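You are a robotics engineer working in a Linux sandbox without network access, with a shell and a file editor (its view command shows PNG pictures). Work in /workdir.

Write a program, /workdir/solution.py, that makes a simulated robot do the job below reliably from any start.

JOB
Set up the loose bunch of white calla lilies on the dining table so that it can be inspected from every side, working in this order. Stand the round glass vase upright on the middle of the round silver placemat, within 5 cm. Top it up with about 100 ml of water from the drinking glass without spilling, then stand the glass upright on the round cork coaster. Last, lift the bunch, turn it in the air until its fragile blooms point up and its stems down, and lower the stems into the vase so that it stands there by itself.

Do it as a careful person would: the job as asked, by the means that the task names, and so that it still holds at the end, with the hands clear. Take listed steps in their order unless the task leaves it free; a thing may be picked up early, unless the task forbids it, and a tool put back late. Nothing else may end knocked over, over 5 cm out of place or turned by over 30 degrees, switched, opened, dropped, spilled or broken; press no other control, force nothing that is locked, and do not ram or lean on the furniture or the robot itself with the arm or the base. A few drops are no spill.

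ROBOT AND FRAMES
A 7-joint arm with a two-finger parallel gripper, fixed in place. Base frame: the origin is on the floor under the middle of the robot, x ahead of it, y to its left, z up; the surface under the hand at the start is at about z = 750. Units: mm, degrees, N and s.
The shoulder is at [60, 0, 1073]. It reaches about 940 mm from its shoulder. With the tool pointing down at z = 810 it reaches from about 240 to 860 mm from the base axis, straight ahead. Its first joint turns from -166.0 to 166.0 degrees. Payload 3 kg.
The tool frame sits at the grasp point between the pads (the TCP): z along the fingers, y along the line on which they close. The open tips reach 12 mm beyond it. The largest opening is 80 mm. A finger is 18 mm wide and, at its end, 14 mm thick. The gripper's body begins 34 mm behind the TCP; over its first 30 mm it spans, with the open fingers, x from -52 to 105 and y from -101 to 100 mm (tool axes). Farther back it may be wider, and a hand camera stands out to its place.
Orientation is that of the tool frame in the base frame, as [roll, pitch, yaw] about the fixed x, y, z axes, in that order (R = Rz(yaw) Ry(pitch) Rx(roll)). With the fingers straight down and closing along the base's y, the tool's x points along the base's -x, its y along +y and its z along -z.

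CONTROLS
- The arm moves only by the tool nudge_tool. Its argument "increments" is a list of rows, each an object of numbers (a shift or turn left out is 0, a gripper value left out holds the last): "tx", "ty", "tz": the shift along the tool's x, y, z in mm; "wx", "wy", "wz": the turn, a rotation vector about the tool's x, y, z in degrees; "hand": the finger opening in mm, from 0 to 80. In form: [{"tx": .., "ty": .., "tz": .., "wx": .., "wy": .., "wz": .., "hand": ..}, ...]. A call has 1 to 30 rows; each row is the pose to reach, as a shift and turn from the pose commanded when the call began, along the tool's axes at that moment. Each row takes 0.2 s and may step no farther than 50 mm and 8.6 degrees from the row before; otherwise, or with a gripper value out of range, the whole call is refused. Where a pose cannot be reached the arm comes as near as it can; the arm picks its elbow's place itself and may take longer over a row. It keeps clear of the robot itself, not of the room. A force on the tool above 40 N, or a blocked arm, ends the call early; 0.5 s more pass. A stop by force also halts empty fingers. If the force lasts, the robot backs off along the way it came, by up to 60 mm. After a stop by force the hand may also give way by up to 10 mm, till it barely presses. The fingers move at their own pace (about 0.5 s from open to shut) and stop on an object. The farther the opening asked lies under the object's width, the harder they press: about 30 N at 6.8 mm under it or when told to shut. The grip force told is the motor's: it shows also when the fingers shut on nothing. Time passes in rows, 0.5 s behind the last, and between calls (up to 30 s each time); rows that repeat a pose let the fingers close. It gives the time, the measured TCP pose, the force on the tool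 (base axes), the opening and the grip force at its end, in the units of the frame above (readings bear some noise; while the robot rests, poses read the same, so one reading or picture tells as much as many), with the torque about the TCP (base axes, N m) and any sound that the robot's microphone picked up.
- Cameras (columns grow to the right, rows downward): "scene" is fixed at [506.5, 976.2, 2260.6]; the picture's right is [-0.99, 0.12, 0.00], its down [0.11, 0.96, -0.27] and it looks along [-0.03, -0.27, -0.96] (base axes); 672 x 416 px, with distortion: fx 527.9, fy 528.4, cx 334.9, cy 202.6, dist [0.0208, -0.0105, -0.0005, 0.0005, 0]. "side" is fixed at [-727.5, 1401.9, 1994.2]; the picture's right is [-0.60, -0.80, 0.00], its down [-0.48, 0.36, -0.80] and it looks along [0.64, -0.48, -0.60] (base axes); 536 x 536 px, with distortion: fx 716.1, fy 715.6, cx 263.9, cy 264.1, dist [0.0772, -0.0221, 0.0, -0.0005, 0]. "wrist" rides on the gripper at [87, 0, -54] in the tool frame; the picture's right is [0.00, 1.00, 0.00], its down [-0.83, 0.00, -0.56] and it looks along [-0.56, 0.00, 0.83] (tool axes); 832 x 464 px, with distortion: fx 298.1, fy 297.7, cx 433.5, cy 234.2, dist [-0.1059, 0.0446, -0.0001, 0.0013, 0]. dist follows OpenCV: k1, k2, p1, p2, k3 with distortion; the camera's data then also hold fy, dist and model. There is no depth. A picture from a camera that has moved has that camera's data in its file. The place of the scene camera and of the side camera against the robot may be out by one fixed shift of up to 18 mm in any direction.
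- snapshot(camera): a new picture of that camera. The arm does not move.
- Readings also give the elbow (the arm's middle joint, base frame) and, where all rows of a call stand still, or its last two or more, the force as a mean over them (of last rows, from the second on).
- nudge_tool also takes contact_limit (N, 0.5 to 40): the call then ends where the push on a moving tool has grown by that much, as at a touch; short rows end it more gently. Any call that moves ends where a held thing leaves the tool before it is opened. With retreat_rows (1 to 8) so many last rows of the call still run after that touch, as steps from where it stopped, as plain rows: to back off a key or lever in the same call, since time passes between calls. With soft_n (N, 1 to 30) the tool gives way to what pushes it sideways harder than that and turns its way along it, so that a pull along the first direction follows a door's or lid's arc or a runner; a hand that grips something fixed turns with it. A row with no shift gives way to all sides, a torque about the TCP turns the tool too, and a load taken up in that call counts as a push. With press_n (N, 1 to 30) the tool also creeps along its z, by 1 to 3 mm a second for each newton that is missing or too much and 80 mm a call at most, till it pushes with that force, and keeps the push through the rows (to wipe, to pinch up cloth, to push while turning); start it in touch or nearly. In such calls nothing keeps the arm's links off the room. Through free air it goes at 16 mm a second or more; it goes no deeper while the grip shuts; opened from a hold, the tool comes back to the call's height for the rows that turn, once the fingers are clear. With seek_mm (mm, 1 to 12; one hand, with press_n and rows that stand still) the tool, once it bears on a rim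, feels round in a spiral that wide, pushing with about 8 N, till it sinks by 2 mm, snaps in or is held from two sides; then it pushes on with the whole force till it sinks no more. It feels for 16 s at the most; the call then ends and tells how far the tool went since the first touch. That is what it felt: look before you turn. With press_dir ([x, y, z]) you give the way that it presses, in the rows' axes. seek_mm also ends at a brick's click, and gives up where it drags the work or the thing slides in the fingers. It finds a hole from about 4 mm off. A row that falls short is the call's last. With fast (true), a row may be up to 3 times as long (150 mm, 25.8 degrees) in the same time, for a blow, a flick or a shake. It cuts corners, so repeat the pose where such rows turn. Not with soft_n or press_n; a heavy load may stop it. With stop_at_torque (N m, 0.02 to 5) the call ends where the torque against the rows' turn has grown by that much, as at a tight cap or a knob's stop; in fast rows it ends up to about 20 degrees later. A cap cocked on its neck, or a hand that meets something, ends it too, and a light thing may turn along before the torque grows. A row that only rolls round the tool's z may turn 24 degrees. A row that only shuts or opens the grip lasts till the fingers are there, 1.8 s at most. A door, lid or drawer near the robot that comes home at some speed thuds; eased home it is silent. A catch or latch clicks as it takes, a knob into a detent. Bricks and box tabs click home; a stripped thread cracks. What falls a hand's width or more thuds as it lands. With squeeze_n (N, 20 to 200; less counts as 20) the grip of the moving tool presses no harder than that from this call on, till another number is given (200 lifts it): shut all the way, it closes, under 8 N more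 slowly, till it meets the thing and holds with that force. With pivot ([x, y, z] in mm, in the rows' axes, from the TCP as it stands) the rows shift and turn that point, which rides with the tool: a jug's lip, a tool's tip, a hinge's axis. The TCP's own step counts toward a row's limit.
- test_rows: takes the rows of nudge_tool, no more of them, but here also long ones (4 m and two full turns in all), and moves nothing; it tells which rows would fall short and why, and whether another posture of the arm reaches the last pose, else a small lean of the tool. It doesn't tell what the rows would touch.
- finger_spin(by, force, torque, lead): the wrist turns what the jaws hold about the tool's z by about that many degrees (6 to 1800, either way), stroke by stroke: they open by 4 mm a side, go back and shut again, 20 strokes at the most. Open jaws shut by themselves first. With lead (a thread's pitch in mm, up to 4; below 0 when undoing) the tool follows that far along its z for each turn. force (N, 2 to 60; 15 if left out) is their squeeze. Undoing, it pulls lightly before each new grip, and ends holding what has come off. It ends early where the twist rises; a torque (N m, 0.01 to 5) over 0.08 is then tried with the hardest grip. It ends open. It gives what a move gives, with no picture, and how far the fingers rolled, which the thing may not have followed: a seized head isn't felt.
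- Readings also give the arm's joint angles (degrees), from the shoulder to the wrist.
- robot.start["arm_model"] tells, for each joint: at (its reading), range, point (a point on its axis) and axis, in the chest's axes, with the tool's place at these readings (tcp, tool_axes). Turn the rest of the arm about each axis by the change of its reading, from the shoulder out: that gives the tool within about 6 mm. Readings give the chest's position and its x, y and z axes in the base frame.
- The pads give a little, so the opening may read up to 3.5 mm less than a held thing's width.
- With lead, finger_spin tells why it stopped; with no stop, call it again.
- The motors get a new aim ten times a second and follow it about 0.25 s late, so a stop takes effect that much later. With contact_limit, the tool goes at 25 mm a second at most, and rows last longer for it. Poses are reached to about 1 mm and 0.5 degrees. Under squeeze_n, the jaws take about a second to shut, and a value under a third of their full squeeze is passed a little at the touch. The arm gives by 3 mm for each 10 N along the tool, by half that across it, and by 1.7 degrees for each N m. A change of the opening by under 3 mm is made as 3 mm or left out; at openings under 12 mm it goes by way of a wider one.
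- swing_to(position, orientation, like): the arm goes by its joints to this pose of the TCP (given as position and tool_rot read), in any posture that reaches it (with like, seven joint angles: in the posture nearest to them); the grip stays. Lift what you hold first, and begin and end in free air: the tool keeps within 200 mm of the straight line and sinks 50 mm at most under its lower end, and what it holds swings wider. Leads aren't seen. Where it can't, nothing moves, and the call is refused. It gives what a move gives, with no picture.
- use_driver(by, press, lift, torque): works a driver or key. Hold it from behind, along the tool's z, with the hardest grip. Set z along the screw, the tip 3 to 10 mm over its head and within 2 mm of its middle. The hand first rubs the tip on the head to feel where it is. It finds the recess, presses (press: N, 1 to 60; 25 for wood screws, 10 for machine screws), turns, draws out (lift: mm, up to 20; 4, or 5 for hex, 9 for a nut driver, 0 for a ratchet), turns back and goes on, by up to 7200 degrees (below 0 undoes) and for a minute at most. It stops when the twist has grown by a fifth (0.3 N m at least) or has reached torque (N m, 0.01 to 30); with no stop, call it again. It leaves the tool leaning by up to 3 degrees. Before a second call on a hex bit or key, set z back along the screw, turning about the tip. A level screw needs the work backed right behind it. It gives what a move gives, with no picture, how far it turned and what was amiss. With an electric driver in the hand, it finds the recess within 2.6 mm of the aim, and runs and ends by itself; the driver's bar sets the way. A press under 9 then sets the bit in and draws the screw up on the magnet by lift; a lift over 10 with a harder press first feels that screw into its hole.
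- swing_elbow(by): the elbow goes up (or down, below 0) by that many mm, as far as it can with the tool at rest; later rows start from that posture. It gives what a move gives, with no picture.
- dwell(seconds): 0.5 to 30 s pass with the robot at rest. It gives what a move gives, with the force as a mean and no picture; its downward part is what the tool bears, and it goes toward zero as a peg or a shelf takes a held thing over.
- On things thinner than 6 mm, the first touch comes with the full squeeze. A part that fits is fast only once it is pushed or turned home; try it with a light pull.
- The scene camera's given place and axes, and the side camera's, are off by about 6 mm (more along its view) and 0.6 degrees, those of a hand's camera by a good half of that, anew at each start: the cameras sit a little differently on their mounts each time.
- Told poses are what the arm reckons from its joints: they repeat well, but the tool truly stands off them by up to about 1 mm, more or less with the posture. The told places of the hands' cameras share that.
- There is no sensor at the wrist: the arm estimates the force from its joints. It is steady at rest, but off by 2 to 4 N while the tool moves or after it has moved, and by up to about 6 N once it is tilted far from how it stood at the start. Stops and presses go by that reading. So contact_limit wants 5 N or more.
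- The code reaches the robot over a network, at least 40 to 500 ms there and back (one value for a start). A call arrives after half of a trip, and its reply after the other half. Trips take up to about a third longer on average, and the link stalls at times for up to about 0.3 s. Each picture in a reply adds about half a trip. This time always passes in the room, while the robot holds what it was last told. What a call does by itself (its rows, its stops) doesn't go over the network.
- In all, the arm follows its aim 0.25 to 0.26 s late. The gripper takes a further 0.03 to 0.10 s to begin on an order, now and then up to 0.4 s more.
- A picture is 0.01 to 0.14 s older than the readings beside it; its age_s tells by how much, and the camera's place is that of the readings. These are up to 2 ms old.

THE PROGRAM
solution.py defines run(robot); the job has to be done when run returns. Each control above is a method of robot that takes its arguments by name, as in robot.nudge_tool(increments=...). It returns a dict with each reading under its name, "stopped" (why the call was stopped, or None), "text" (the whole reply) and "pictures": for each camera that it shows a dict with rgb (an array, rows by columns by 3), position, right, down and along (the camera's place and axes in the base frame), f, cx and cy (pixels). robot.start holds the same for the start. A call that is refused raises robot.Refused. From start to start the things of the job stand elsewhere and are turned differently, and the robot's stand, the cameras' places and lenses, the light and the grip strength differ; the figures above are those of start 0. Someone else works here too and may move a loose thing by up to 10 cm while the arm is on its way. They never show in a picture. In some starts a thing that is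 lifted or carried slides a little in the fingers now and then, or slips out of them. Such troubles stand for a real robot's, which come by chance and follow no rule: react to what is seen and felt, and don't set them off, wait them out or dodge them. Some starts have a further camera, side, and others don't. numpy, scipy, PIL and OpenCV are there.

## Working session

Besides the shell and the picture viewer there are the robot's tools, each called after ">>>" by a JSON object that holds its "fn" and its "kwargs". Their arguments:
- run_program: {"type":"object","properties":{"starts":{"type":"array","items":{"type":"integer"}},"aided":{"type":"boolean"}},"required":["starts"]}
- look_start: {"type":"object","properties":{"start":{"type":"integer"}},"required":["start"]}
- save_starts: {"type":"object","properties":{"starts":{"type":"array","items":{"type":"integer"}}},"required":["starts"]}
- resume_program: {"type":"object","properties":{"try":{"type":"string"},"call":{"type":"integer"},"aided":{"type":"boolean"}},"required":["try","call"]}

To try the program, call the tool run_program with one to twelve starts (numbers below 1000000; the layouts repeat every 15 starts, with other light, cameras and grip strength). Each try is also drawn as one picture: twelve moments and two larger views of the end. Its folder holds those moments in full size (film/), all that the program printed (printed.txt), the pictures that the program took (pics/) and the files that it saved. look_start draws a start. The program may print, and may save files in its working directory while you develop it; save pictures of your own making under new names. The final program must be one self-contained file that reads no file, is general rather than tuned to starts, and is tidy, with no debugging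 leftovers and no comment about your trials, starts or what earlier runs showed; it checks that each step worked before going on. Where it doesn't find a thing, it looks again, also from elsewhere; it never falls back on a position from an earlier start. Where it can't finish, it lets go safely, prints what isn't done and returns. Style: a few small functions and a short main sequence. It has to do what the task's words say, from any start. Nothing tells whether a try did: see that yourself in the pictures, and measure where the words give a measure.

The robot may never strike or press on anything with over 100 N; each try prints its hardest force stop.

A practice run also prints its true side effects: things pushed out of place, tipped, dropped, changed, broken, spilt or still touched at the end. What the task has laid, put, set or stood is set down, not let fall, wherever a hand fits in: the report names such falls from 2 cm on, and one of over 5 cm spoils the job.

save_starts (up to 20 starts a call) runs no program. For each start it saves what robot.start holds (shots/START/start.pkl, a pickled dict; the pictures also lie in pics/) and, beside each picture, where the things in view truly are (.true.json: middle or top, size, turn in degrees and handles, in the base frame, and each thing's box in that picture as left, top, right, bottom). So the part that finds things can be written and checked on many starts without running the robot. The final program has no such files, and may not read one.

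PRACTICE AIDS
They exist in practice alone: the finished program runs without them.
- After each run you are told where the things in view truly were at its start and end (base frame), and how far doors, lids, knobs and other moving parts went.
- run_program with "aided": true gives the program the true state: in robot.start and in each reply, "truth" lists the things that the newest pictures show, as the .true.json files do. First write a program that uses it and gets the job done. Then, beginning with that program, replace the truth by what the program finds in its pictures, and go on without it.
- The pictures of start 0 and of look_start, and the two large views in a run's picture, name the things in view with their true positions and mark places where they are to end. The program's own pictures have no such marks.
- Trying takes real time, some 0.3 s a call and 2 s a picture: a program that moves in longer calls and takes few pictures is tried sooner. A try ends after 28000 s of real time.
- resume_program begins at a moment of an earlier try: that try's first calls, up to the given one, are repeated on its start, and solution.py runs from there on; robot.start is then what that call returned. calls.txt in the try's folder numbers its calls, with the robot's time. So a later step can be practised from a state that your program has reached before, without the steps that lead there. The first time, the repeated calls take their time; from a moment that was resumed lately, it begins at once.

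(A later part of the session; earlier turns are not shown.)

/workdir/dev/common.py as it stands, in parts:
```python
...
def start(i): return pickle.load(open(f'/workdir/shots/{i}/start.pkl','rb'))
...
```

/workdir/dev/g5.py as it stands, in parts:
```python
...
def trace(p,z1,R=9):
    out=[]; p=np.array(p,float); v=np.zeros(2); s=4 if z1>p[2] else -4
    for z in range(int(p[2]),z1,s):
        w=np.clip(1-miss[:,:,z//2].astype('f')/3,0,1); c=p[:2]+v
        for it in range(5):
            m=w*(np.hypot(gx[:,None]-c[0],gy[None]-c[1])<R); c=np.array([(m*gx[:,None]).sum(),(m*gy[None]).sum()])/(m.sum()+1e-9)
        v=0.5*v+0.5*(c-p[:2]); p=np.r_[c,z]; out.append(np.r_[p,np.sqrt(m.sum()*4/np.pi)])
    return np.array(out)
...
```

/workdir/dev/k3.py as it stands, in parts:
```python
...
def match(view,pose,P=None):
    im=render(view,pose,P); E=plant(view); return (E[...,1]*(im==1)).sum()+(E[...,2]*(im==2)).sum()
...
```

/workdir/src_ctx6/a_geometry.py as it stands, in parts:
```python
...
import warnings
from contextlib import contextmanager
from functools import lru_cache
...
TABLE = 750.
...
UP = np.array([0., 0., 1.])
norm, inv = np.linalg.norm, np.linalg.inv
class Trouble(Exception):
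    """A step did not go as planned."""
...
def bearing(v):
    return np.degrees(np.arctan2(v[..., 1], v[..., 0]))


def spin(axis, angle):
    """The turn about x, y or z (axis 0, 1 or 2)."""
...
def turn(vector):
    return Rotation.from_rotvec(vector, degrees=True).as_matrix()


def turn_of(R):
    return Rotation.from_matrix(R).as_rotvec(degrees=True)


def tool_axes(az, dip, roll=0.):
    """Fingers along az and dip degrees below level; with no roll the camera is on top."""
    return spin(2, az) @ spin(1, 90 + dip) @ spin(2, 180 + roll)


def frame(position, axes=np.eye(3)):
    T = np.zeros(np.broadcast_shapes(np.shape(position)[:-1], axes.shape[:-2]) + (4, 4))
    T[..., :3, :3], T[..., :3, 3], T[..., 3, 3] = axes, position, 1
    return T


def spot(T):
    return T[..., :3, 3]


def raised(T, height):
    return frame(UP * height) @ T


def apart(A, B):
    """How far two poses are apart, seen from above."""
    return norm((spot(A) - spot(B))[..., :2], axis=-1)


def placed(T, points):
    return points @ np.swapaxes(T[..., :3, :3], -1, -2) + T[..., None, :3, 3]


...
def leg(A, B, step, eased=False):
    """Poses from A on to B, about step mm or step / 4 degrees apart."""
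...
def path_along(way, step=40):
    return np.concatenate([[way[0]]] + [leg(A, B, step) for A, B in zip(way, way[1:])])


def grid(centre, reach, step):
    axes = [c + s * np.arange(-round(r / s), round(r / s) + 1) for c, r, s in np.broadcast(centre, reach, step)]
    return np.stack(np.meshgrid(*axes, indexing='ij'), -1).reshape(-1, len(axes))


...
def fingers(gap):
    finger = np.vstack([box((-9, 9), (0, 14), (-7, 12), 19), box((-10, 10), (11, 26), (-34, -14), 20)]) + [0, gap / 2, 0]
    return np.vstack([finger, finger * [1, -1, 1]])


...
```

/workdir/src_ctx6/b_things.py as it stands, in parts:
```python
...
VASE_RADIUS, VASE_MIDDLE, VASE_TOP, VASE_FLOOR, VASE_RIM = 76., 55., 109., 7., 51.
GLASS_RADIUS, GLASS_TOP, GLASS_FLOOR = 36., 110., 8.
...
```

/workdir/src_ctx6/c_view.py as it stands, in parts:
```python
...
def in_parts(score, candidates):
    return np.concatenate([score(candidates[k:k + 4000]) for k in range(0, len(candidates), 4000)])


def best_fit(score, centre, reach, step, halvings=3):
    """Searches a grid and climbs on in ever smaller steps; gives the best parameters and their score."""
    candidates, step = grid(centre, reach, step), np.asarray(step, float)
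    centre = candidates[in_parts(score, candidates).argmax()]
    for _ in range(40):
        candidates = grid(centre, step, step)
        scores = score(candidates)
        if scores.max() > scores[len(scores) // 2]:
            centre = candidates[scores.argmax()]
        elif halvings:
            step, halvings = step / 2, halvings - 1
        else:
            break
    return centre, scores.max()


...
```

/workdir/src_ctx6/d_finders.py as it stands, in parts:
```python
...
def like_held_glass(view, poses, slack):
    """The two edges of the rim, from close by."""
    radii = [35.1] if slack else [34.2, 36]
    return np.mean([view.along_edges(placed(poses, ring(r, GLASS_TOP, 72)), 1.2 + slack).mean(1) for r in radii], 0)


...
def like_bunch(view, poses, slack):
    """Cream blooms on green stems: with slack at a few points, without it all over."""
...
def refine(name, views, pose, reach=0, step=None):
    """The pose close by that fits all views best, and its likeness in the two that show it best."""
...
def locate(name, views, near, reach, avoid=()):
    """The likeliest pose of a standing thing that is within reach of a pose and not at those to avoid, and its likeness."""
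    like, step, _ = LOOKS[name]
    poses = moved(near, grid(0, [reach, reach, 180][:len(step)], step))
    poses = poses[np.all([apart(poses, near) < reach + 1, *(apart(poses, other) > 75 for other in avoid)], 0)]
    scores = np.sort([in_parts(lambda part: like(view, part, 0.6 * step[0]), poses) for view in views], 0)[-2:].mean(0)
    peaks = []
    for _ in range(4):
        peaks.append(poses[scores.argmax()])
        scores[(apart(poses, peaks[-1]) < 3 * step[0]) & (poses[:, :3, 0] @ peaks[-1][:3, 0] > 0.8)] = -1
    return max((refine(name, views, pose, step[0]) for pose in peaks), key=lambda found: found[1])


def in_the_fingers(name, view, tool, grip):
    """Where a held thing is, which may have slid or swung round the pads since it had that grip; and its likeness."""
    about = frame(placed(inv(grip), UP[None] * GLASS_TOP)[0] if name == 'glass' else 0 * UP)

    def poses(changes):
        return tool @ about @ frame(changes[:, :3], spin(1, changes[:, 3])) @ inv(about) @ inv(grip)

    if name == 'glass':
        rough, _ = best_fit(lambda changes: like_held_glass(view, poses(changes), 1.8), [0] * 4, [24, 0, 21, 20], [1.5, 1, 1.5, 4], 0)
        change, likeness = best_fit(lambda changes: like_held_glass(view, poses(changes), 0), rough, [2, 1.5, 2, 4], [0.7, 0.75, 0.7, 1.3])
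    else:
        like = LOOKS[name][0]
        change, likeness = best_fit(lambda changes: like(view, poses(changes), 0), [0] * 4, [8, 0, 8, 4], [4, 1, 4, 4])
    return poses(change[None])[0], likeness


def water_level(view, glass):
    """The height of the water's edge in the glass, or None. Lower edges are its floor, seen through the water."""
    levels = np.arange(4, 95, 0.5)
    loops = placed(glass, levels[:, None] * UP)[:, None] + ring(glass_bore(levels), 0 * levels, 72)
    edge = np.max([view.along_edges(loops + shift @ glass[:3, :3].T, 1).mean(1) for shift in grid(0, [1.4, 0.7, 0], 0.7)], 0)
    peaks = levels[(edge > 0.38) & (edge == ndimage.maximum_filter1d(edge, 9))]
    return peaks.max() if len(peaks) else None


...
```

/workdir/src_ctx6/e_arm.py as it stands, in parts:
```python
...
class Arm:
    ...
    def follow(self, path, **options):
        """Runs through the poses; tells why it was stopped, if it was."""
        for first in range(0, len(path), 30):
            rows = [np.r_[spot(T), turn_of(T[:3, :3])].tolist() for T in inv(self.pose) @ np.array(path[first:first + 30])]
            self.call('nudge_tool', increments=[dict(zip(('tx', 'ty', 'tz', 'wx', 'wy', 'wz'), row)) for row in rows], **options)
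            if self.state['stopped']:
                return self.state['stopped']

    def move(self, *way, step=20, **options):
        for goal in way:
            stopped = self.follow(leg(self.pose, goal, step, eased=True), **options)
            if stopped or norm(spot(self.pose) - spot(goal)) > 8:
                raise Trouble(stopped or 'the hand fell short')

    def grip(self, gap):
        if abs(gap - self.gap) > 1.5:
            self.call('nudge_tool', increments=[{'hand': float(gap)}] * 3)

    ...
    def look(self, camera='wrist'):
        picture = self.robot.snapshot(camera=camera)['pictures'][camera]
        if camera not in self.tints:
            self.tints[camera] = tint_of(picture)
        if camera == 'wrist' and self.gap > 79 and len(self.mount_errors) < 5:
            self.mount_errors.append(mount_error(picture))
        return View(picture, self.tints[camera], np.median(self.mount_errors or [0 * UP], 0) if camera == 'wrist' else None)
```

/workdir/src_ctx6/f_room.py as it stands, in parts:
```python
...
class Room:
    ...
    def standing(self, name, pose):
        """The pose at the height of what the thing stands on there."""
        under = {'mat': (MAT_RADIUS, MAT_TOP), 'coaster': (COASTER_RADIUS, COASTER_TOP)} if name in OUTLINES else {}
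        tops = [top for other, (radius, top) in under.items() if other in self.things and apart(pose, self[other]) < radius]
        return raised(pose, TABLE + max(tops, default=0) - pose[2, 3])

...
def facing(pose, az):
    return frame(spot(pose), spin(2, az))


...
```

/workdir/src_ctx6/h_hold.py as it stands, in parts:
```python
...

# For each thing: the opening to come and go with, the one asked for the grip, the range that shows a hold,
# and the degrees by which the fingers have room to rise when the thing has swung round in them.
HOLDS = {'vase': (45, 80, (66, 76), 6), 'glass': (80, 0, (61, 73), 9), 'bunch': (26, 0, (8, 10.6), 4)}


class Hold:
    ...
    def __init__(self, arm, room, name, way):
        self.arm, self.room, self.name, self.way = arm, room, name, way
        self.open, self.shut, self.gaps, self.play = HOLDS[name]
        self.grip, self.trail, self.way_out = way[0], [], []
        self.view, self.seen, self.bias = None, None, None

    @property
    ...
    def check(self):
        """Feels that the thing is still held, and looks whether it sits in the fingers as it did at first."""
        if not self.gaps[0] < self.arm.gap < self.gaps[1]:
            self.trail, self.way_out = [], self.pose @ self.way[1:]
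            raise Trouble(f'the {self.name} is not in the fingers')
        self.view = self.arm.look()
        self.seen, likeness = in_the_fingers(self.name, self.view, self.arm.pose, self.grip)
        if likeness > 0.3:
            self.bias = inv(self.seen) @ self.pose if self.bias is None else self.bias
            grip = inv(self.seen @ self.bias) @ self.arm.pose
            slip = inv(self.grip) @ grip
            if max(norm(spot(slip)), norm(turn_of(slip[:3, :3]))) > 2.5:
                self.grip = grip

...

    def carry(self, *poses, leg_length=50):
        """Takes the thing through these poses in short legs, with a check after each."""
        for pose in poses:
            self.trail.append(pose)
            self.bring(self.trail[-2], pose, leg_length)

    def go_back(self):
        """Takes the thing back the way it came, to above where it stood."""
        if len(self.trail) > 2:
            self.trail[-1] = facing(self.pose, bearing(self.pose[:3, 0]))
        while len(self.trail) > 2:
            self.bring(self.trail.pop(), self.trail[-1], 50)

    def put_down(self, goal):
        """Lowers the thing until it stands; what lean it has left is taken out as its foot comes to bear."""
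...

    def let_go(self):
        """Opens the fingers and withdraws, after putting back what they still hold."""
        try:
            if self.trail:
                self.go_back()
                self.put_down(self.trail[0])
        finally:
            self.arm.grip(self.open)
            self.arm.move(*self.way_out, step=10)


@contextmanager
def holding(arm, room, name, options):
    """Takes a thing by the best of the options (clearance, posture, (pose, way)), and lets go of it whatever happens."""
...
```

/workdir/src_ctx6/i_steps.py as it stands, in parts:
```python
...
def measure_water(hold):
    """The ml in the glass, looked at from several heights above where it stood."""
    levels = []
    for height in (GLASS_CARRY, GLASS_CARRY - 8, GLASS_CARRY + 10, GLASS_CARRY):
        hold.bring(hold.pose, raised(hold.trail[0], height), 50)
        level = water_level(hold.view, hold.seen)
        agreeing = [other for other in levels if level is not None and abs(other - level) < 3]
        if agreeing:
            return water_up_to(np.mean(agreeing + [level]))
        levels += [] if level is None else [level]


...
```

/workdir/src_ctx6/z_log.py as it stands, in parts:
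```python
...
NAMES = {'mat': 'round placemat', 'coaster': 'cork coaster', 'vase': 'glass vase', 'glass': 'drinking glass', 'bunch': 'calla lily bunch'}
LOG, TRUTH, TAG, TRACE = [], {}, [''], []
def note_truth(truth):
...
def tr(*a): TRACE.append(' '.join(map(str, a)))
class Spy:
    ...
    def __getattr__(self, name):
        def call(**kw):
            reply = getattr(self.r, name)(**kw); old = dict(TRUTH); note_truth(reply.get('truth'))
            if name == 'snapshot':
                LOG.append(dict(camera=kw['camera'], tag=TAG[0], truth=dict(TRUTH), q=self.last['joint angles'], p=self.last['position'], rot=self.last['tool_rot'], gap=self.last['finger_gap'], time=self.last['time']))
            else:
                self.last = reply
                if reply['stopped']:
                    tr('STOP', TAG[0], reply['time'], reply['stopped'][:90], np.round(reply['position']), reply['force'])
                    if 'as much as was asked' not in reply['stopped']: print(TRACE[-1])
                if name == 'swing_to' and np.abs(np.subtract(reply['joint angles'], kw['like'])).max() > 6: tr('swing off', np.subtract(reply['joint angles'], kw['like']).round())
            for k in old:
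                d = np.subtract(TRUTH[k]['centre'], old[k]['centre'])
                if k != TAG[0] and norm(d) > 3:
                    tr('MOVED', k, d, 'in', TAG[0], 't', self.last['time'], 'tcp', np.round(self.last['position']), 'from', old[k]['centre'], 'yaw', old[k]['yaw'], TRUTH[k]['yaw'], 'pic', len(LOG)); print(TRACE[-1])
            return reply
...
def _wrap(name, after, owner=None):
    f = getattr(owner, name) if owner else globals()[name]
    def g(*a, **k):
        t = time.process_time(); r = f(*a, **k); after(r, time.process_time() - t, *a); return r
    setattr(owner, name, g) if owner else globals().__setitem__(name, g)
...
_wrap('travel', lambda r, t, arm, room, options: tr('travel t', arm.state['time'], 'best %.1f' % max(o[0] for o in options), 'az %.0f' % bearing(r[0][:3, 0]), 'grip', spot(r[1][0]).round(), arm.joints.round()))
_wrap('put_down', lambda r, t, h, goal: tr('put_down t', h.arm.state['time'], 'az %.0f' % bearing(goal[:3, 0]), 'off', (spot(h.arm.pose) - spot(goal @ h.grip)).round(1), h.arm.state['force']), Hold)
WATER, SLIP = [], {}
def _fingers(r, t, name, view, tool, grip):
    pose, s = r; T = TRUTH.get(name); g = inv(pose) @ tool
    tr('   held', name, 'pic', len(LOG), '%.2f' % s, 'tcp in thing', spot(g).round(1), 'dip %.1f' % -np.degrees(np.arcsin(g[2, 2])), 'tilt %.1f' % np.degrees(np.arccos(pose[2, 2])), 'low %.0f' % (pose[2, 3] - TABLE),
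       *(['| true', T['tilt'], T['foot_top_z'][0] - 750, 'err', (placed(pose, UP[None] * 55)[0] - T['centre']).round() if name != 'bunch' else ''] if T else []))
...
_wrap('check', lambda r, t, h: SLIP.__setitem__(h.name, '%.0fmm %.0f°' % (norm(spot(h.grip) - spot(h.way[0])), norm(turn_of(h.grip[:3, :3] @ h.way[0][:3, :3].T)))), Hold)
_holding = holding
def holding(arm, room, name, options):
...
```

```bash
cd /workdir; python3 - <<'E'
import re
p='src/d_finders.py'; s=open(p).read()
a=s.index('def in_the_fingers'); b=s.index('def water_level')
s=s[:a]+'''def grip_on_glass(view, tool, grip):
    """The grip that the view shows on the glass, which may have slid or swung round the pads since it had that one."""
    def grips(rims):
        return frame(UP * GLASS_TOP, tool_axes(0, rims[:, 3])) @ frame(-rims[:, :3])

    def score(rims, slack=0):
        scores, between_pads = np.full(len(rims), -1.), (np.abs(spot(grips(rims)) - [-3, 0, 78]) < [12, 3.5, 26]).all(1)
        if between_pads.any():
            scores[between_pads] = like_held_glass(view, tool @ inv(grips(rims[between_pads])), slack)
        return scores

    last = np.r_[placed(inv(grip), UP[None] * GLASS_TOP)[0], -np.degrees(np.arcsin(grip[2, 2]))]
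    rims = grid([28, last[1], 0, 12], [32, 0, 44, 28], [1, 1, 1, 4])
    others = peaks(rims, in_parts(lambda part: score(part, 2.3), rims), lambda rim: norm(rims[:, :3] - rim[:3], axis=1) < 4)
    near, *far = (best_fit(score, rim, [1.4, 0.75, 1.4, 3], [0.7, 0.75, 0.7, 1.5], 2) for rim in [last, *others])
    rim, likeness = max(far, key=lambda fit: fit[1])
    rim, likeness = (rim, likeness) if likeness > near[1] + 0.05 else near
    return grips(rim[None])[0] if likeness > 0.33 else grip


def grip_on_bunch(view, tool, grip):
    """The grip that the view shows on the bunch, which may have swung round its stem since it had that one."""
    def grips(turns):
        return grip @ frame(0 * UP, turn(turns))

    swing, likeness = best_fit(lambda turns: like_bunch(view, tool @ inv(grips(turns)), 0), [0, 0, 0], [0, 24, 0], [3, 3, 3], 2)
    return grips(swing) if likeness > 0.5 else grip


'''+s[b:]
old=s[s.index("    peaks = []\n    for _ in range(4):"):s.index("def grip_on_glass")]
new='''    best = peaks(poses, scores, lambda pose: (apart(poses, pose) < 3 * step[0]) & (poses[:, :3, 0] @ pose[:3, 0] > 0.8))
    return max((refine(name, views, pose, step[0]) for pose in best), key=lambda found: found[1])


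'''
s=s.replace(old,new)
s=s.replace("""    peaks = levels[(edge > 0.38) & (edge == ndimage.maximum_filter1d(edge, 9))]
    return peaks.max() if len(peaks) else None""","""    return max(levels[(edge > 0.38) & (edge == ndimage.maximum_filter1d(edge, 9))], default=None)""")
open(p,'w').write(s)

p='src/c_view.py'; s=open(p).read()
s=s.replace('''def best_fit(''','''def peaks(candidates, scores, close_to):
    """The four best candidates that are not close to a better one."""
    for _ in range(4):
        best = candidates[scores.argmax()]
        scores = np.where(close_to(best), -1, scores)
        yield best


def best_fit(''')
open(p,'w').write(s)

p='src/a_geometry.py'; s=open(p).read()
s=s.replace("from contextlib import contextmanager","from contextlib import contextmanager, suppress")
open(p,'w').write(s)

p='src/h_hold.py'; s=open(p).read()
s=s.replace('''# For each thing: the opening to come and go with, the one asked for the grip, the range that shows a hold,
# and the degrees by which the fingers have room to rise when the thing has swung round in them.
HOLDS = {'vase': (45, 80, (66, 76), 6), 'glass': (80, 0, (61, 73), 9), 'bunch': (26, 0, (8, 10.6), 4)}
''','''# For each thing: the opening to come and go with, the one asked for the grip, the range that shows a hold,
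# the degrees by which the fingers have room to rise when the thing has swung round in them, and how that is seen.
HOLDS = {'vase': (45, 80, (66, 76), 0, None), 'glass': (80, 0, (61, 73), 9, grip_on_glass),
         'bunch': (26, 0, (8, 10.6), 4, grip_on_bunch)}
''')
s=s.replace("self.open, self.shut, self.gaps, self.play = HOLDS[name]","self.open, self.shut, self.gaps, self.play, self.find_grip = HOLDS[name]")
s=s.replace("""        self.grip, self.trail, self.way_out = way[0], [], []
        self.view, self.seen, self.bias = None, None, None
""","""        self.grip, self.trail, self.way_out, self.view = way[0], [], [], None
""")
a=s.index("        self.view = self.arm.look()\n"); b=s.index("    def carry(")
s=s[:a]+'''        if self.find_grip:
            self.view = self.arm.look()
            self.grip = self.find_grip(self.view, self.arm.pose, self.grip)

    def tool_for(self, pose):
        """The tool's pose that has the thing there, as upright as the hand has room for.

        A leaning bunch is centred at the height of the rim when over the vase, and elsewhere at that of the fingers.
        """
        swing = turn_of(self.way[0][:3, :3] @ self.grip[:3, :3].T)
        rises = self.grip[2, 2] > self.way[0][2, 2]
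        lean = swing * max(0, 1 - (self.play if rises else 25) / (norm(swing) + 1e-9))
        vase, angle, centred = self.room['vase'], np.radians(norm(lean)), 0
        if self.name == 'bunch':
            centred = max(vase[2, 3] + VASE_TOP - pose[2, 3], 0) if apart(pose, vase) < VASE_RIM else self.grip[2, 3]
        return pose @ frame(UP * (centred + 35 * np.sin(angle)), turn(lean)) @ frame(-UP * centred / np.cos(angle)) @ self.grip

    def bring(self, start, goal, leg_length):
        for pose in leg(start, goal, leg_length):
            going_down = {'contact_limit': 15} if pose[2, 3] < start[2, 3] - 1 else {}
            self.arm.move(self.tool_for(pose), step=8, **going_down)
            self.check()

'''+s[b:]
a=s.index("    def let_go"); b=s.index("@contextmanager")
s=s[:a]+'''    def let_go(self):
        """Opens the fingers and withdraws. What they still hold is first put back, or else down right where it is."""
        with suppress(Trouble):
            self.go_back()
        with suppress(Trouble):
            if self.trail:
                below = facing(self.arm.pose @ inv(self.way[0]), bearing(self.pose[:3, 0]))
                self.put_down(self.room.standing(self.name, below if self.name == 'bunch' else facing(self.pose, bearing(self.pose[:3, 0]))))
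        self.arm.grip(self.open)
        self.arm.move(*self.way_out, step=10)


'''+s[b:]
open(p,'w').write(s)

p='src/i_steps.py'; s=open(p).read()
s=s.replace("water_level(hold.view, hold.seen)","water_level(hold.view, hold.pose)")
open(p,'w').write(s)

p='src/z_log.py'; s=open(p).read()
a=s.index("def _fingers"); b=s.index("_holding = holding")
s=s[:a]+'''def _fingers(r, t, h):
    pose, g, name = h.pose, h.grip, h.name; T = TRUTH.get(name); sw = turn_of((inv(g) @ h.way[0])[:3, :3])
    SLIP[name] = '%.0fmm %.0f°' % (norm(spot(g) - spot(h.way[0])), norm(sw))
    tr('   held', name, 't %.0f' % h.arm.state['time'], 'call', CALLS[0], 'pic', len(LOG), spot(g).round(1), 'swing', sw.round(1), 'tilt %.1f' % np.degrees(np.arccos(min(pose[2, 2], 1))), 'low %.0f' % (pose[2, 3] - TABLE), 'N', h.arm.state['grip_force'],
       *(['| true', T['tilt'], T['foot_top_z'][0] - 750, 'err', (placed(pose, np.array([[0, 0, 55] if name != 'bunch' else [-13, 1, 153]]))[0] - T['centre']).round()] if T and name != 'vase' else []))
_wrap('check', _fingers, Hold)
'''+s[b:]
s=s.replace("LOG, TRUTH, TAG, TRACE = [], {}, [''], []","LOG, TRUTH, TAG, TRACE, CALLS = [], {}, [''], [], [0]\nnp.set_printoptions(suppress=True)")
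s=s.replace("            reply = getattr(self.r, name)(**kw);","            CALLS[0] += 1; reply = getattr(self.r, name)(**kw);")
open(p,'w').write(s)
E
sed -n '/def tool_for/,$p' src/h_hold.py | head -90
```

```text
    def tool_for(self, pose):
        """The tool's pose that has the thing there, as upright as the hand has room for.

        A leaning bunch is centred at the height of the rim when over the vase, and elsewhere at that of the fingers.
        """
        swing = turn_of(self.way[0][:3, :3] @ self.grip[:3, :3].T)
        rises = self.grip[2, 2] > self.way[0][2, 2]
        lean = swing * max(0, 1 - (self.play if rises else 25) / (norm(swing) + 1e-9))
        vase, angle, centred = self.room['vase'], np.radians(norm(lean)), 0
        if self.name == 'bunch':
            centred = max(vase[2, 3] + VASE_TOP - pose[2, 3], 0) if apart(pose, vase) < VASE_RIM else self.grip[2, 3]
        return pose @ frame(UP * (centred + 35 * np.sin(angle)), turn(lean)) @ frame(-UP * centred / np.cos(angle)) @ self.grip

    def bring(self, start, goal, leg_length):
        for pose in leg(start, goal, leg_length):
            going_down = {'contact_limit': 15} if pose[2, 3] < start[2, 3] - 1 else {}
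            self.arm.move(self.tool_for(pose), step=8, **going_down)
            self.check()

    def carry(self, *poses, leg_length=50):
        """Takes the thing through these poses in short legs, with a check after each."""
        for pose in poses:
            self.trail.append(pose)
            self.bring(self.trail[-2], pose, leg_length)

    def go_back(self):
        """Takes the thing back the way it came, to above where it stood."""
        if len(self.trail) > 2:
            self.trail[-1] = facing(self.pose, bearing(self.pose[:3, 0]))
        while len(self.trail) > 2:
            self.bring(self.trail.pop(), self.trail[-1], 50)

    def put_down(self, goal):
        """Lowers the thing until it stands; what lean it has left is taken out as its foot comes to bear."""
        touch = self.tool_for(goal)
        stand = frame(spot(goal @ self.grip) - 2 * UP, touch[:3, :3])
        self.arm.follow(path_along([self.arm.pose, touch, stand], 2)[1:], contact_limit=12)
        if self.arm.pose[2, 3] > stand[2, 3] + 6:
            self.arm.follow(leg(self.arm.pose, stand, 1.5), contact_limit=12)
        if self.arm.pose[2, 3] > stand[2, 3] + 20:
            raise Trouble(f'something is in the way of the {self.name}')
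        self.room.things[self.name], self.trail, self.way_out = goal, [], goal @ self.way[1:]

    def let_go(self):
        """Opens the fingers and withdraws. What they still hold is first put back, or else down right where it is."""
        with suppress(Trouble):
            self.go_back()
        with suppress(Trouble):
            if self.trail:
                below = facing(self.arm.pose @ inv(self.way[0]), bearing(self.pose[:3, 0]))
                self.put_down(self.room.standing(self.name, below if self.name == 'bunch' else facing(self.pose, bearing(self.pose[:3, 0]))))
        self.arm.grip(self.open)
        self.arm.move(*self.way_out, step=10)


@contextmanager
def holding(arm, room, name, options):
    """Takes a thing by the best of the options (clearance, posture, (pose, way)), and lets go of it whatever happens."""
    room.things[name], way = travel(arm, room, options)
    hold = Hold(arm, room, name, way)
    try:
        hold.take()
        yield hold
    finally:
        hold.let_go()
```

```bash
cd /workdir; python3 - <<'E'
p='src/h_hold.py'; s=open(p).read()
a=s.index("    def bring("); b=s.index("@contextmanager")
s=s[:a]+'''    def bring(self, pose):
        goal = self.tool_for(pose)
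        going_down = {'contact_limit': 15} if goal[2, 3] < self.arm.pose[2, 3] - 12 else {}
        self.arm.move(goal, step=8, **going_down)
        self.check()

    def carry(self, *goals, leg_length=50):
        """Takes the thing through these poses in short legs, with a check after each."""
        for goal in goals:
            for pose in leg(self.trail[-1], goal, leg_length):
                self.trail.append(pose)
                self.bring(pose)

    def go_back(self):
        """Takes the thing back the way it came, to above where it stood."""
        while len(self.trail) > 2:
            self.trail.pop()
            self.bring(self.trail[-1])

    def put_down(self, goal):
        """Lowers the thing until it stands; what lean it has left is taken out as its foot comes to bear."""
        self.trail.append(goal)
        touch = self.tool_for(goal)
        stand = frame(spot(goal @ self.grip) - 2 * UP, touch[:3, :3])
        self.arm.follow(path_along([self.arm.pose, touch, stand], 2)[1:], contact_limit=12)
        if self.arm.pose[2, 3] > stand[2, 3] + 6:
            self.arm.follow(leg(self.arm.pose, stand, 1.5), contact_limit=12)
        if self.arm.pose[2, 3] > stand[2, 3] + 20:
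            raise Trouble(f'something is in the way of the {self.name}')
        self.room.things[self.name], self.trail, self.way_out = goal, [], goal @ self.way[1:]

    def let_go(self):
        """Opens the fingers and withdraws. What they still hold is first put back, or else down right where it is."""
        with suppress(Trouble):
            self.go_back()
        with suppress(Trouble):
            if self.trail:
                here = frame(placed(self.pose, UP[None] * self.grip[2, 3])[0], spin(2, bearing(self.pose[:3, 0])))
                self.put_down(self.room.standing(self.name, here))
        self.arm.grip(self.open)
        self.arm.move(*self.way_out, step=10)


'''+s[b:]
open(p,'w').write(s)
p='src/i_steps.py'; s=open(p).read()
s=s.replace("hold.bring(hold.pose, raised(hold.trail[0], height), 50)","hold.bring(raised(hold.trail[0], height))")
open(p,'w').write(s)
p='src/z_log.py'; s=open(p).read()
s=s.replace("""_wrap('put_down', lambda r, t, h, goal: tr(""","""_wrap('put_down', lambda r, t, h, goal: tr(h.name, """)
open(p,'w').write(s)
E
sh build.sh src/z_log.py; python3 -c "import solution"; cat dev/slips.py
```

```text
import sys,re,glob
for f in sorted(sum([glob.glob('/workdir/runs/'+p+'/trace.txt') for p in sys.argv[1:]],[])):
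    print('==',f.split('/')[3]); last=None
    for l in open(f):
        m=re.match(r'\s+held (\w+) pic (\d+) ([\d.-]+) tcp in thing \[(.*?)\] dip ([\d.-]+) tilt ([\d.]+) low (\S+)(.*)',l)
        if m:
            v=[float(x) for x in m[4].split()]+[float(m[5])]
            if not last or last[0]!=m[1] or max(abs(a-b) for a,b in zip(v,last[1]))>3.5 or float(m[3])<.33: print(' ',m[1][:2],m[2],m[3],[round(x) for x in v],'tilt',m[6],'low',m[7],re.sub(r'\s+',' ',m[8])); last=m[1],v
        elif re.match('STOP|put_down|in vase|MOVED|travel',l): print(' ',re.sub(r'stopped in.*po ','',re.sub(r'\s+',' ',l))[:130])
```

>>> {"fn": "run_program", "kwargs": {"starts": [11,9,3,15,17,18,19,21], "aided": true}}

```text
start 11: the program ran to its end; ended at 313 s after 218 calls; force stops 0; side effects: none; picture: runs/035_start11/film.png
truly, at the start (base frame, mm): glass vase middle [310.0, 500.0, 805.0], turned -90.0 degrees; round placemat middle [616.0, 484.0, 751.0], turned -90.0 degrees; drinking glass middle [356.0, 308.0, 805.0], turned 96.0 degrees; cork coaster middle [170.0, 303.0, 753.0], turned 86.0 degrees; calla lily bunch middle [399.0, 842.0, 903.0], turned -90.0 degrees; glass vase top [310.0, 500.0, 757.0], turned -90.0 degrees
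truly, at the end (base frame, mm): glass vase middle [628.0, 463.0, 806.0], turned -115.0 degrees; round placemat middle [616.0, 484.0, 751.0], turned -90.0 degrees; drinking glass middle [175.0, 301.0, 811.0], turned 103.0 degrees; cork coaster middle [170.0, 303.0, 753.0], turned 86.0 degrees; calla lily bunch middle [633.0, 472.0, 913.0], turned -118.0 degrees; glass vase top [628.0, 463.0, 759.0], turned -115.0 degrees; dial middle [-40.0, 310.0, 798.0], turned to 0.0 degrees (shut 0.0, open 355.0); kitchen timer middle [-40.0, 310.0, 767.0], turned 180.0 degrees; mobile phone middle [-50.0, 425.0, 754.0], turned -159.0 degrees
truly, parts that move: dial turns from 0 (shut) to 355 (open) degrees: 0 at the start, 0 to 0 on the way, 0 at the end; escape key slides from 0 (shut) to 2 (open) mm: -0 at the start, -0 to -0 on the way, -0 at the end; grave key slides from 0 (shut) to 2 (open) mm: -0 at the start, -0 to -0 on the way, -0 at the end; dim key slides from 0 (shut) to 2 (open) mm: -0 at the start, -0 to -0 on the way, -0 at the end; 1 key slides from 0 (shut) to 2 (open) mm: -0 at the start, -0 to -0 on the way, -0 at the end; tab key slides from 0 (shut) to 2 (open) mm: -0 at the start, -0 to -0 on the way, -0 at the end; bright key slides from 0 (shut) to 2 (open) mm: -0 at the start, -0 to -0 on the way, -0 at the end; 2 key slides from 0 (shut) to 2 (open) mm: -0 at the start, -0 to -0 on the way, -0 at the end
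Done; 100 ml went into the vase.
water [154, None] slip {'vase': '0mm 0°', 'glass': '8mm 5°', 'bunch': '0mm 7°'} pics 84

start 9: the program ran to its end; ended at 368 s after 223 calls; force stops 0; side effects: none; picture: runs/035_start9/film.png
truly, at the start (base frame, mm): glass vase middle [260.0, 500.0, 805.0], turned -90.0 degrees; round placemat middle [566.0, 484.0, 751.0], turned -90.0 degrees; drinking glass middle [259.0, 362.0, 805.0], turned -43.0 degrees; cork coaster middle [84.0, 404.0, 753.0], turned -136.0 degrees; calla lily bunch middle [349.0, 842.0, 903.0], turned -90.0 degrees; glass vase top [260.0, 500.0, 757.0], turned -90.0 degrees; dial middle [-90.0, 310.0, 798.0], turned to 0.0 degrees (shut 0.0, open 355.0); water jug middle [-320.0, 370.0, 855.0], turned 110.0 degrees; mobile phone middle [-100.0, 425.0, 754.0], turned -159.0 degrees; pen middle [-70.0, 535.0, 755.0], turned 12.0 degrees; kitchen timer middle [-90.0, 310.0, 767.0], turned 180.0 degrees; notebook middle [-90.0, 680.0, 756.0], turned -170.0 degrees
truly, at the end (base frame, mm): glass vase middle [582.0, 462.0, 806.0], turned -113.0 degrees; round placemat middle [566.0, 484.0, 751.0], turned -90.0 degrees; drinking glass middle [83.0, 406.0, 811.0], turned -43.0 degrees; cork coaster middle [84.0, 404.0, 753.0], turned -136.0 degrees; calla lily bunch middle [581.0, 474.0, 911.0], turned -71.0 degrees; glass vase top [582.0, 462.0, 759.0], turned -113.0 degrees; dial middle [-90.0, 310.0, 798.0], turned to 0.0 degrees (shut 0.0, open 355.0); kitchen timer middle [-90.0, 310.0, 767.0], turned 180.0 degrees; mobile phone middle [-100.0, 425.0, 754.0], turned -159.0 degrees; pen middle [-70.0, 535.0, 755.0], turned 12.0 degrees
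truly, parts that move: dial turns from 0 (shut) to 355 (open) degrees: 0 at the start, 0 to 0 on the way, 0 at the end; escape key slides from 0 (shut) to 2 (open) mm: -0 at the start, -0 to -0 on the way, -0 at the end; grave key slides from 0 (shut) to 2 (open) mm: -0 at the start, -0 to -0 on the way, -0 at the end; dim key slides from 0 (shut) to 2 (open) mm: -0 at the start, -0 to -0 on the way, -0 at the end; 1 key slides from 0 (shut) to 2 (open) mm: -0 at the start, -0 to -0 on the way, -0 at the end; tab key slides from 0 (shut) to 2 (open) mm: -0 at the start, -0 to -0 on the way, -0 at the end; bright key slides from 0 (shut) to 2 (open) mm: -0 at the start, -0 to -0 on the way, -0 at the end; 2 key slides from 0 (shut) to 2 (open) mm: -0 at the start, -0 to -0 on the way, -0 at the end
Done; 100 ml went into the vase.
water [155, 55] slip {'vase': '0mm 0°', 'glass': '3mm 0°', 'bunch': '0mm 6°'} pics 87

start 3: the program ran to its end; ended at 328 s after 220 calls; force stops 0; side effects: none; picture: runs/035_start3/film.png
truly, at the start (base frame, mm): glass vase middle [310.0, 500.0, 805.0], turned -90.0 degrees; round placemat middle [616.0, 484.0, 751.0], turned -90.0 degrees; drinking glass middle [257.0, 369.0, 805.0], turned -83.0 degrees; cork coaster middle [107.0, 312.0, 753.0], turned 43.0 degrees; calla lily bunch middle [399.0, 842.0, 903.0], turned -90.0 degrees; glass vase top [310.0, 500.0, 757.0], turned -90.0 degrees
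truly, at the end (base frame, mm): glass vase middle [625.0, 461.0, 806.0], turned -115.0 degrees; round placemat middle [616.0, 484.0, 751.0], turned -90.0 degrees; drinking glass middle [105.0, 312.0, 811.0], turned -90.0 degrees; cork coaster middle [107.0, 312.0, 753.0], turned 43.0 degrees; calla lily bunch middle [622.0, 472.0, 912.0], turned -78.0 degrees; glass vase top [625.0, 461.0, 759.0], turned -115.0 degrees; dial middle [-40.0, 310.0, 798.0], turned to 0.0 degrees (shut 0.0, open 355.0)
truly, parts that move: dial turns from 0 (shut) to 355 (open) degrees: 0 at the start, 0 to 0 on the way, 0 at the end; escape key slides from 0 (shut) to 2 (open) mm: -0 at the start, -0 to -0 on the way, -0 at the end; grave key slides from 0 (shut) to 2 (open) mm: -0 at the start, -0 to -0 on the way, -0 at the end; dim key slides from 0 (shut) to 2 (open) mm: -0 at the start, -0 to -0 on the way, -0 at the end; 1 key slides from 0 (shut) to 2 (open) mm: -0 at the start, -0 to -0 on the way, -0 at the end; tab key slides from 0 (shut) to 2 (open) mm: -0 at the start, -0 to -0 on the way, -0 at the end; bright key slides from 0 (shut) to 2 (open) mm: -0 at the start, -0 to -0 on the way, -0 at the end; 2 key slides from 0 (shut) to 2 (open) mm: -0 at the start, -0 to -0 on the way, -0 at the end
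Done; 97 ml went into the vase.
water [144, 47] slip {'vase': '0mm 0°', 'glass': '3mm 1°', 'bunch': '0mm 4°'} pics 87

start 15: the program ran to its end; ended at 410 s after 239 calls; force stops 0; side effects: none; picture: runs/035_start15/film.png
truly, at the start (base frame, mm): glass vase middle [310.0, 500.0, 805.0], turned -90.0 degrees; round placemat middle [616.0, 484.0, 751.0], turned -90.0 degrees; drinking glass middle [178.0, 259.0, 805.0], turned -179.0 degrees; cork coaster middle [136.0, 401.0, 753.0], turned -156.0 degrees; calla lily bunch middle [399.0, 842.0, 903.0], turned -90.0 degrees; glass vase top [310.0, 500.0, 757.0], turned -90.0 degrees; dial middle [-40.0, 310.0, 798.0], turned to 0.0 degrees (shut 0.0, open 355.0); mobile phone middle [-50.0, 425.0, 754.0], turned -159.0 degrees; pen middle [-20.0, 535.0, 755.0], turned 12.0 degrees; kitchen timer middle [-40.0, 310.0, 767.0], turned 180.0 degrees
truly, at the end (base frame, mm): glass vase middle [623.0, 463.0, 806.0], turned -114.0 degrees; round placemat middle [616.0, 484.0, 751.0], turned -90.0 degrees; drinking glass middle [135.0, 398.0, 811.0], turned -179.0 degrees; cork coaster middle [136.0, 401.0, 753.0], turned -156.0 degrees; calla lily bunch middle [617.0, 475.0, 911.0], turned -79.0 degrees; glass vase top [623.0, 463.0, 759.0], turned -114.0 degrees
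truly, parts that move: dial turns from 0 (shut) to 355 (open) degrees: 0 at the start, 0 to 0 on the way, 0 at the end; escape key slides from 0 (shut) to 2 (open) mm: -0 at the start, -0 to -0 on the way, -0 at the end; grave key slides from 0 (shut) to 2 (open) mm: -0 at the start, -0 to -0 on the way, -0 at the end; dim key slides from 0 (shut) to 2 (open) mm: -0 at the start, -0 to -0 on the way, -0 at the end; 1 key slides from 0 (shut) to 2 (open) mm: -0 at the start, -0 to -0 on the way, -0 at the end; tab key slides from 0 (shut) to 2 (open) mm: -0 at the start, -0 to -0 on the way, -0 at the end; bright key slides from 0 (shut) to 2 (open) mm: -0 at the start, -0 to -0 on the way, -0 at the end; 2 key slides from 0 (shut) to 2 (open) mm: -0 at the start, -0 to -0 on the way, -0 at the end
Done; 103 ml went into the vase.
water [137, 34] slip {'vase': '0mm 0°', 'glass': '1mm 1°', 'bunch': '0mm 3°'} pics 95

start 17: the program ran to its end; ended at 425 s after 255 calls; force stops 0; side effects: none; picture: runs/035_start17/film.png
truly, at the start (base frame, mm): glass vase middle [210.0, 500.0, 805.0], turned -90.0 degrees; round placemat middle [516.0, 484.0, 751.0], turned -90.0 degrees; drinking glass middle [44.0, 427.0, 805.0], turned -70.0 degrees; cork coaster middle [120.0, 286.0, 753.0], turned -64.0 degrees; calla lily bunch middle [299.0, 842.0, 903.0], turned -90.0 degrees; glass vase top [210.0, 500.0, 757.0], turned -90.0 degrees
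truly, at the end (base frame, mm): glass vase middle [531.0, 462.0, 806.0], turned -119.0 degrees; round placemat middle [516.0, 484.0, 751.0], turned -90.0 degrees; drinking glass middle [123.0, 286.0, 811.0], turned -71.0 degrees; cork coaster middle [120.0, 286.0, 753.0], turned -64.0 degrees; calla lily bunch middle [526.0, 472.0, 912.0], turned -58.0 degrees; glass vase top [531.0, 462.0, 759.0], turned -119.0 degrees; dial middle [-140.0, 310.0, 798.0], turned to 0.0 degrees (shut 0.0, open 355.0); kitchen timer middle [-140.0, 310.0, 767.0], turned 180.0 degrees; mobile phone middle [-150.0, 425.0, 754.0], turned -159.0 degrees
truly, parts that move: dial turns from 0 (shut) to 355 (open) degrees: 0 at the start, 0 to 0 on the way, 0 at the end; escape key slides from 0 (shut) to 2 (open) mm: -0 at the start, -0 to -0 on the way, -0 at the end; grave key slides from 0 (shut) to 2 (open) mm: -0 at the start, -0 to -0 on the way, -0 at the end; dim key slides from 0 (shut) to 2 (open) mm: -0 at the start, -0 to -0 on the way, -0 at the end; 1 key slides from 0 (shut) to 2 (open) mm: -0 at the start, -0 to -0 on the way, -0 at the end; tab key slides from 0 (shut) to 2 (open) mm: -0 at the start, -0 to -0 on the way, -0 at the end; bright key slides from 0 (shut) to 2 (open) mm: -0 at the start, -0 to -0 on the way, -0 at the end; 2 key slides from 0 (shut) to 2 (open) mm: -0 at the start, -0 to -0 on the way, -0 at the end
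Done; 95 ml went into the vase.
water [146, 51] slip {'vase': '0mm 0°', 'glass': '0mm 1°', 'bunch': '0mm 9°'} pics 101

start 18: the program ran to its end; ended at 336 s after 226 calls; force stops 0; side effects: laptop lid was changed; picture: runs/035_start18/film.png
truly, at the start (base frame, mm): glass vase middle [310.0, 500.0, 805.0], turned -90.0 degrees; round placemat middle [616.0, 484.0, 751.0], turned -90.0 degrees; drinking glass middle [257.0, 369.0, 805.0], turned -83.0 degrees; cork coaster middle [107.0, 312.0, 753.0], turned 43.0 degrees; calla lily bunch middle [399.0, 842.0, 903.0], turned -90.0 degrees; glass vase top [310.0, 500.0, 757.0], turned -90.0 degrees
truly, at the end (base frame, mm): glass vase middle [628.0, 463.0, 806.0], turned -116.0 degrees; round placemat middle [616.0, 484.0, 751.0], turned -90.0 degrees; drinking glass middle [110.0, 313.0, 811.0], turned -83.0 degrees; cork coaster middle [107.0, 312.0, 753.0], turned 43.0 degrees; calla lily bunch middle [635.0, 480.0, 912.0], turned -107.0 degrees; glass vase top [628.0, 463.0, 759.0], turned -116.0 degrees; pen middle [-20.0, 535.0, 755.0], turned 12.0 degrees
truly, parts that move: dial turns from 0 (shut) to 355 (open) degrees: 0 at the start, 0 to 0 on the way, 0 at the end; grave key slides from 0 (shut) to 2 (open) mm: -0 at the start, -0 to -0 on the way, -0 at the end; 1 key slides from 0 (shut) to 2 (open) mm: -0 at the start, -0 to -0 on the way, -0 at the end; tab key slides from 0 (shut) to 2 (open) mm: -0 at the start, -0 to -0 on the way, -0 at the end; 2 key slides from 0 (shut) to 2 (open) mm: -0 at the start, -0 to -0 on the way, -0 at the end; caps lock key slides from 0 (shut) to 2 (open) mm: -0 at the start, -0 to -0 on the way, -0 at the end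; Q key slides from 0 (shut) to 2 (open) mm: -0 at the start, -0 to -0 on the way, -0 at the end; 3 key slides from 0 (shut) to 2 (open) mm: -0 at the start, -0 to -0 on the way, -0 at the end
Done; 100 ml went into the vase.
water [144, 44] slip {'vase': '0mm 0°', 'glass': '1mm 1°', 'bunch': '0mm 9°'} pics 89

start 19: the program ran to its end; ended at 351 s after 227 calls; force stops 0; side effects: none; picture: runs/035_start19/film.png
truly, at the start (base frame, mm): glass vase middle [210.0, 500.0, 805.0], turned -90.0 degrees; round placemat middle [516.0, 484.0, 751.0], turned -90.0 degrees; drinking glass middle [199.0, 349.0, 805.0], turned -82.0 degrees; cork coaster middle [33.0, 465.0, 753.0], turned -82.0 degrees; calla lily bunch middle [299.0, 842.0, 903.0], turned -90.0 degrees; glass vase top [210.0, 500.0, 757.0], turned -90.0 degrees
truly, at the end (base frame, mm): glass vase middle [529.0, 462.0, 806.0], turned -119.0 degrees; round placemat middle [516.0, 484.0, 751.0], turned -90.0 degrees; drinking glass middle [37.0, 467.0, 811.0], turned -82.0 degrees; cork coaster middle [33.0, 465.0, 753.0], turned -82.0 degrees; calla lily bunch middle [527.0, 472.0, 911.0], turned -71.0 degrees; glass vase top [529.0, 462.0, 759.0], turned -119.0 degrees; dial middle [-140.0, 310.0, 798.0], turned to 0.0 degrees (shut 0.0, open 355.0); kitchen timer middle [-140.0, 310.0, 767.0], turned 180.0 degrees; mobile phone middle [-150.0, 425.0, 754.0], turned -159.0 degrees
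truly, parts that move: laptop lid turns from 0 (shut) to 105 (open) degrees: 101.5 at the start, 101.5 to 101.5 on the way, 101.5 at the end; dial turns from 0 (shut) to 355 (open) degrees: 0 at the start, 0 to 0 on the way, 0 at the end; escape key slides from 0 (shut) to 2 (open) mm: -0 at the start, -0 to -0 on the way, -0 at the end; grave key slides from 0 (shut) to 2 (open) mm: -0 at the start, -0 to -0 on the way, -0 at the end; dim key slides from 0 (shut) to 2 (open) mm: -0 at the start, -0 to -0 on the way, -0 at the end; 1 key slides from 0 (shut) to 2 (open) mm: -0 at the start, -0 to -0 on the way, -0 at the end; tab key slides from 0 (shut) to 2 (open) mm: -0 at the start, -0 to -0 on the way, -0 at the end; bright key slides from 0 (shut) to 2 (open) mm: -0 at the start, -0 to -0 on the way, -0 at the end
Done; 96 ml went into the vase.
water [146, 50] slip {'vase': '0mm 0°', 'glass': '1mm 0°', 'bunch': '0mm 4°'} pics 90

start 21: the program ran to its end; ended at 316 s after 223 calls; force stops 0; side effects: none; picture: runs/035_start21/film.png
truly, at the start (base frame, mm): glass vase middle [260.0, 500.0, 805.0], turned -90.0 degrees; round placemat middle [566.0, 484.0, 751.0], turned -90.0 degrees; drinking glass middle [264.0, 275.0, 805.0], turned -97.0 degrees; cork coaster middle [119.0, 475.0, 753.0], turned 91.0 degrees; calla lily bunch middle [349.0, 842.0, 903.0], turned -90.0 degrees; glass vase top [260.0, 500.0, 757.0], turned -90.0 degrees
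truly, at the end (base frame, mm): glass vase middle [578.0, 464.0, 806.0], turned -117.0 degrees; round placemat middle [566.0, 484.0, 751.0], turned -90.0 degrees; drinking glass middle [119.0, 475.0, 811.0], turned -97.0 degrees; cork coaster middle [119.0, 475.0, 753.0], turned 91.0 degrees; calla lily bunch middle [572.0, 475.0, 911.0], turned -68.0 degrees
truly, parts that move: dial turns from 0 (shut) to 355 (open) degrees: 0 at the start, 0 to 0 on the way, 0 at the end; tab key slides from 0 (shut) to 2 (open) mm: -0 at the start, -0 to -0 on the way, -0 at the end; caps lock key slides from 0 (shut) to 2 (open) mm: -0 at the start, -0 to -0 on the way, -0 at the end; left shift key slides from 0 (shut) to 2 (open) mm: -0 at the start, -0 to -0 on the way, -0 at the end; control key slides from 0 (shut) to 2 (open) mm: -0 at the start, -0 to -0 on the way, -0 at the end; laptop lid turns from 0 (shut) to 105 (open) degrees: 101.5 at the start, 101.5 to 101.5 on the way, 101.5 at the end; alt key slides from 0 (shut) to 2 (open) mm: -0 at the start, -0 to -0 on the way, -0 at the end; space key slides from 0 (shut) to 2 (open) mm: -0 at the start, -0 to -0 on the way, -0 at the end
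Done; 99 ml went into the vase.
water [156, 57] slip {'vase': '0mm 0°', 'glass': '1mm 0°', 'bunch': '0mm 2°'} pics 85
```

```bash
cd /workdir; cat > dev/slips.py <<'E'
import sys,re,glob
for f in sorted(sum([glob.glob('/workdir/runs/'+p+'/trace.txt') for p in sys.argv[1:]],[])):
    out=[]; last=None
    for l in open(f):
        m=re.match(r'\s+held (\w+) t (\d+) call (\d+) pic (\d+) \[(.*?)\] swing \[(.*?)\] tilt ([\d.]+) low (\S+) N (\S+)(.*)',l)
        if m:
            v=[float(x) for x in m[5].split()+m[6].split()]
            if not last or last[0]!=m[1]: out.append('\n  %s t%s N%.0f:'%(m[1],m[2],float(m[9]))); last=m[1],v
            elif max(abs(a-b) for a,b in zip(v,last[1]))>3.2:
                out.append('[t%s p%s x%.0f z%.0f sw%.0f tilt%.0f low%s%s]'%(m[2],m[4],v[0],v[2],v[4],float(m[7]),m[8],re.sub(r'\s+',' ',m[10]).replace('| true','|').replace('.','').replace('[ ','[') if 'v' in sys.argv else '')); last=m[1],v
        elif re.match('STOP|MOVED',l): out.append(re.sub(r'stopped in.*po ','',re.sub(r'\s+',' ',l))[:90])
        elif 'put_down' in l: out.append('down '+re.sub(r'\s+',' ',re.search(r'off (\[.*?\])',l)[1]))
        elif 'in vase' in l: out.append(l.split(']')[-1].strip())
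    print(f.split('/')[3],' '.join(out))
E
python3 dev/slips.py '035_*'
```

```text
035_start11 
  vase t43 N0: down [ 0.3 0.4 -0.1] 
  glass t101 N21: [t121 p32 x-3 z60 sw-6 tilt4 low29] [t175 p49 x-4 z64 sw-6 tilt1 low26] down [-0. -0.6 0.2] 
  bunch t250 N21: [t278 p80 x47 z122 sw5 tilt4 low35] down [ 0.9 -0.4 1.1] lean 2
035_start15 
  vase t76 N0: down [0.4 0.1 0.1] 
  glass t146 N42: down [ 0.5 0. -0.7] 
  bunch t340 N42: down [ 0.3 -0.1 -1.1] lean 0
035_start17 
  vase t64 N0: down [ 0.1 -0.1 -0.3] 
  glass t132 N21: down [-0.2 0.8 -0.7] 
  bunch t350 N21: [t352 p87 x47 z122 sw-6 tilt4 low16] down [1. 0.9 1.2] lean 1
035_start18 
  vase t42 N0: down [0.1 1. 0.1] 
  glass t103 N38: [t140 p39 x-9 z57 sw3 tilt23 low118] [t198 p56 x-5 z56 sw-1 tilt2 low29] [t199 p57 x-8 z57 sw3 tilt3 low27] [t200 p58 x-6 z57 sw-1 tilt3 low21] [t203 p60 x-8 z57 sw3 tilt3 low27] [t208 p62 x-5 z56 sw-1 tilt3 low30] down [ 0.5 -0.1 -0.7] 
  bunch t267 N38: [t296 p85 x47 z122 sw7 tilt8 low43] STOP bunch 299.8 [649. 406. 894.] [0.6, -2.1, -4.2]  down [-0.5 1.7 -0.2] lean 2
035_start19 
  vase t49 N0: down [-0.8 0.6 0.5] 
  glass t114 N36: down [ 0.2 0.3 -0.5] 
  bunch t287 N36: down [ 0.4 0.2 -0.4] lean 2
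035_start21 
  vase t40 N0: down [ 0.1 -0.1 -0.7] 
  glass t102 N45: down [ 0.5 0.2 -0.7] 
  bunch t257 N45: down [ 0.2 -0.3 0. ] lean 0
035_start3 
  vase t43 N0: down [-0.6 -0. 0.2] 
  glass t106 N42: [t148 p40 x-8 z57 sw-1 tilt51 low112] down [ 0.2 -0.1 -0.2] 
  bunch t269 N43: down [ 0.3 -0.6 2.9] lean 2
035_start9 
  vase t49 N0: down [-0.4 0.5 0. ] 
  glass t118 N24: down [-0.5 0.2 -1.7] 
  bunch t298 N24: down [ 0.2 -0.3 0. ] lean 0
```

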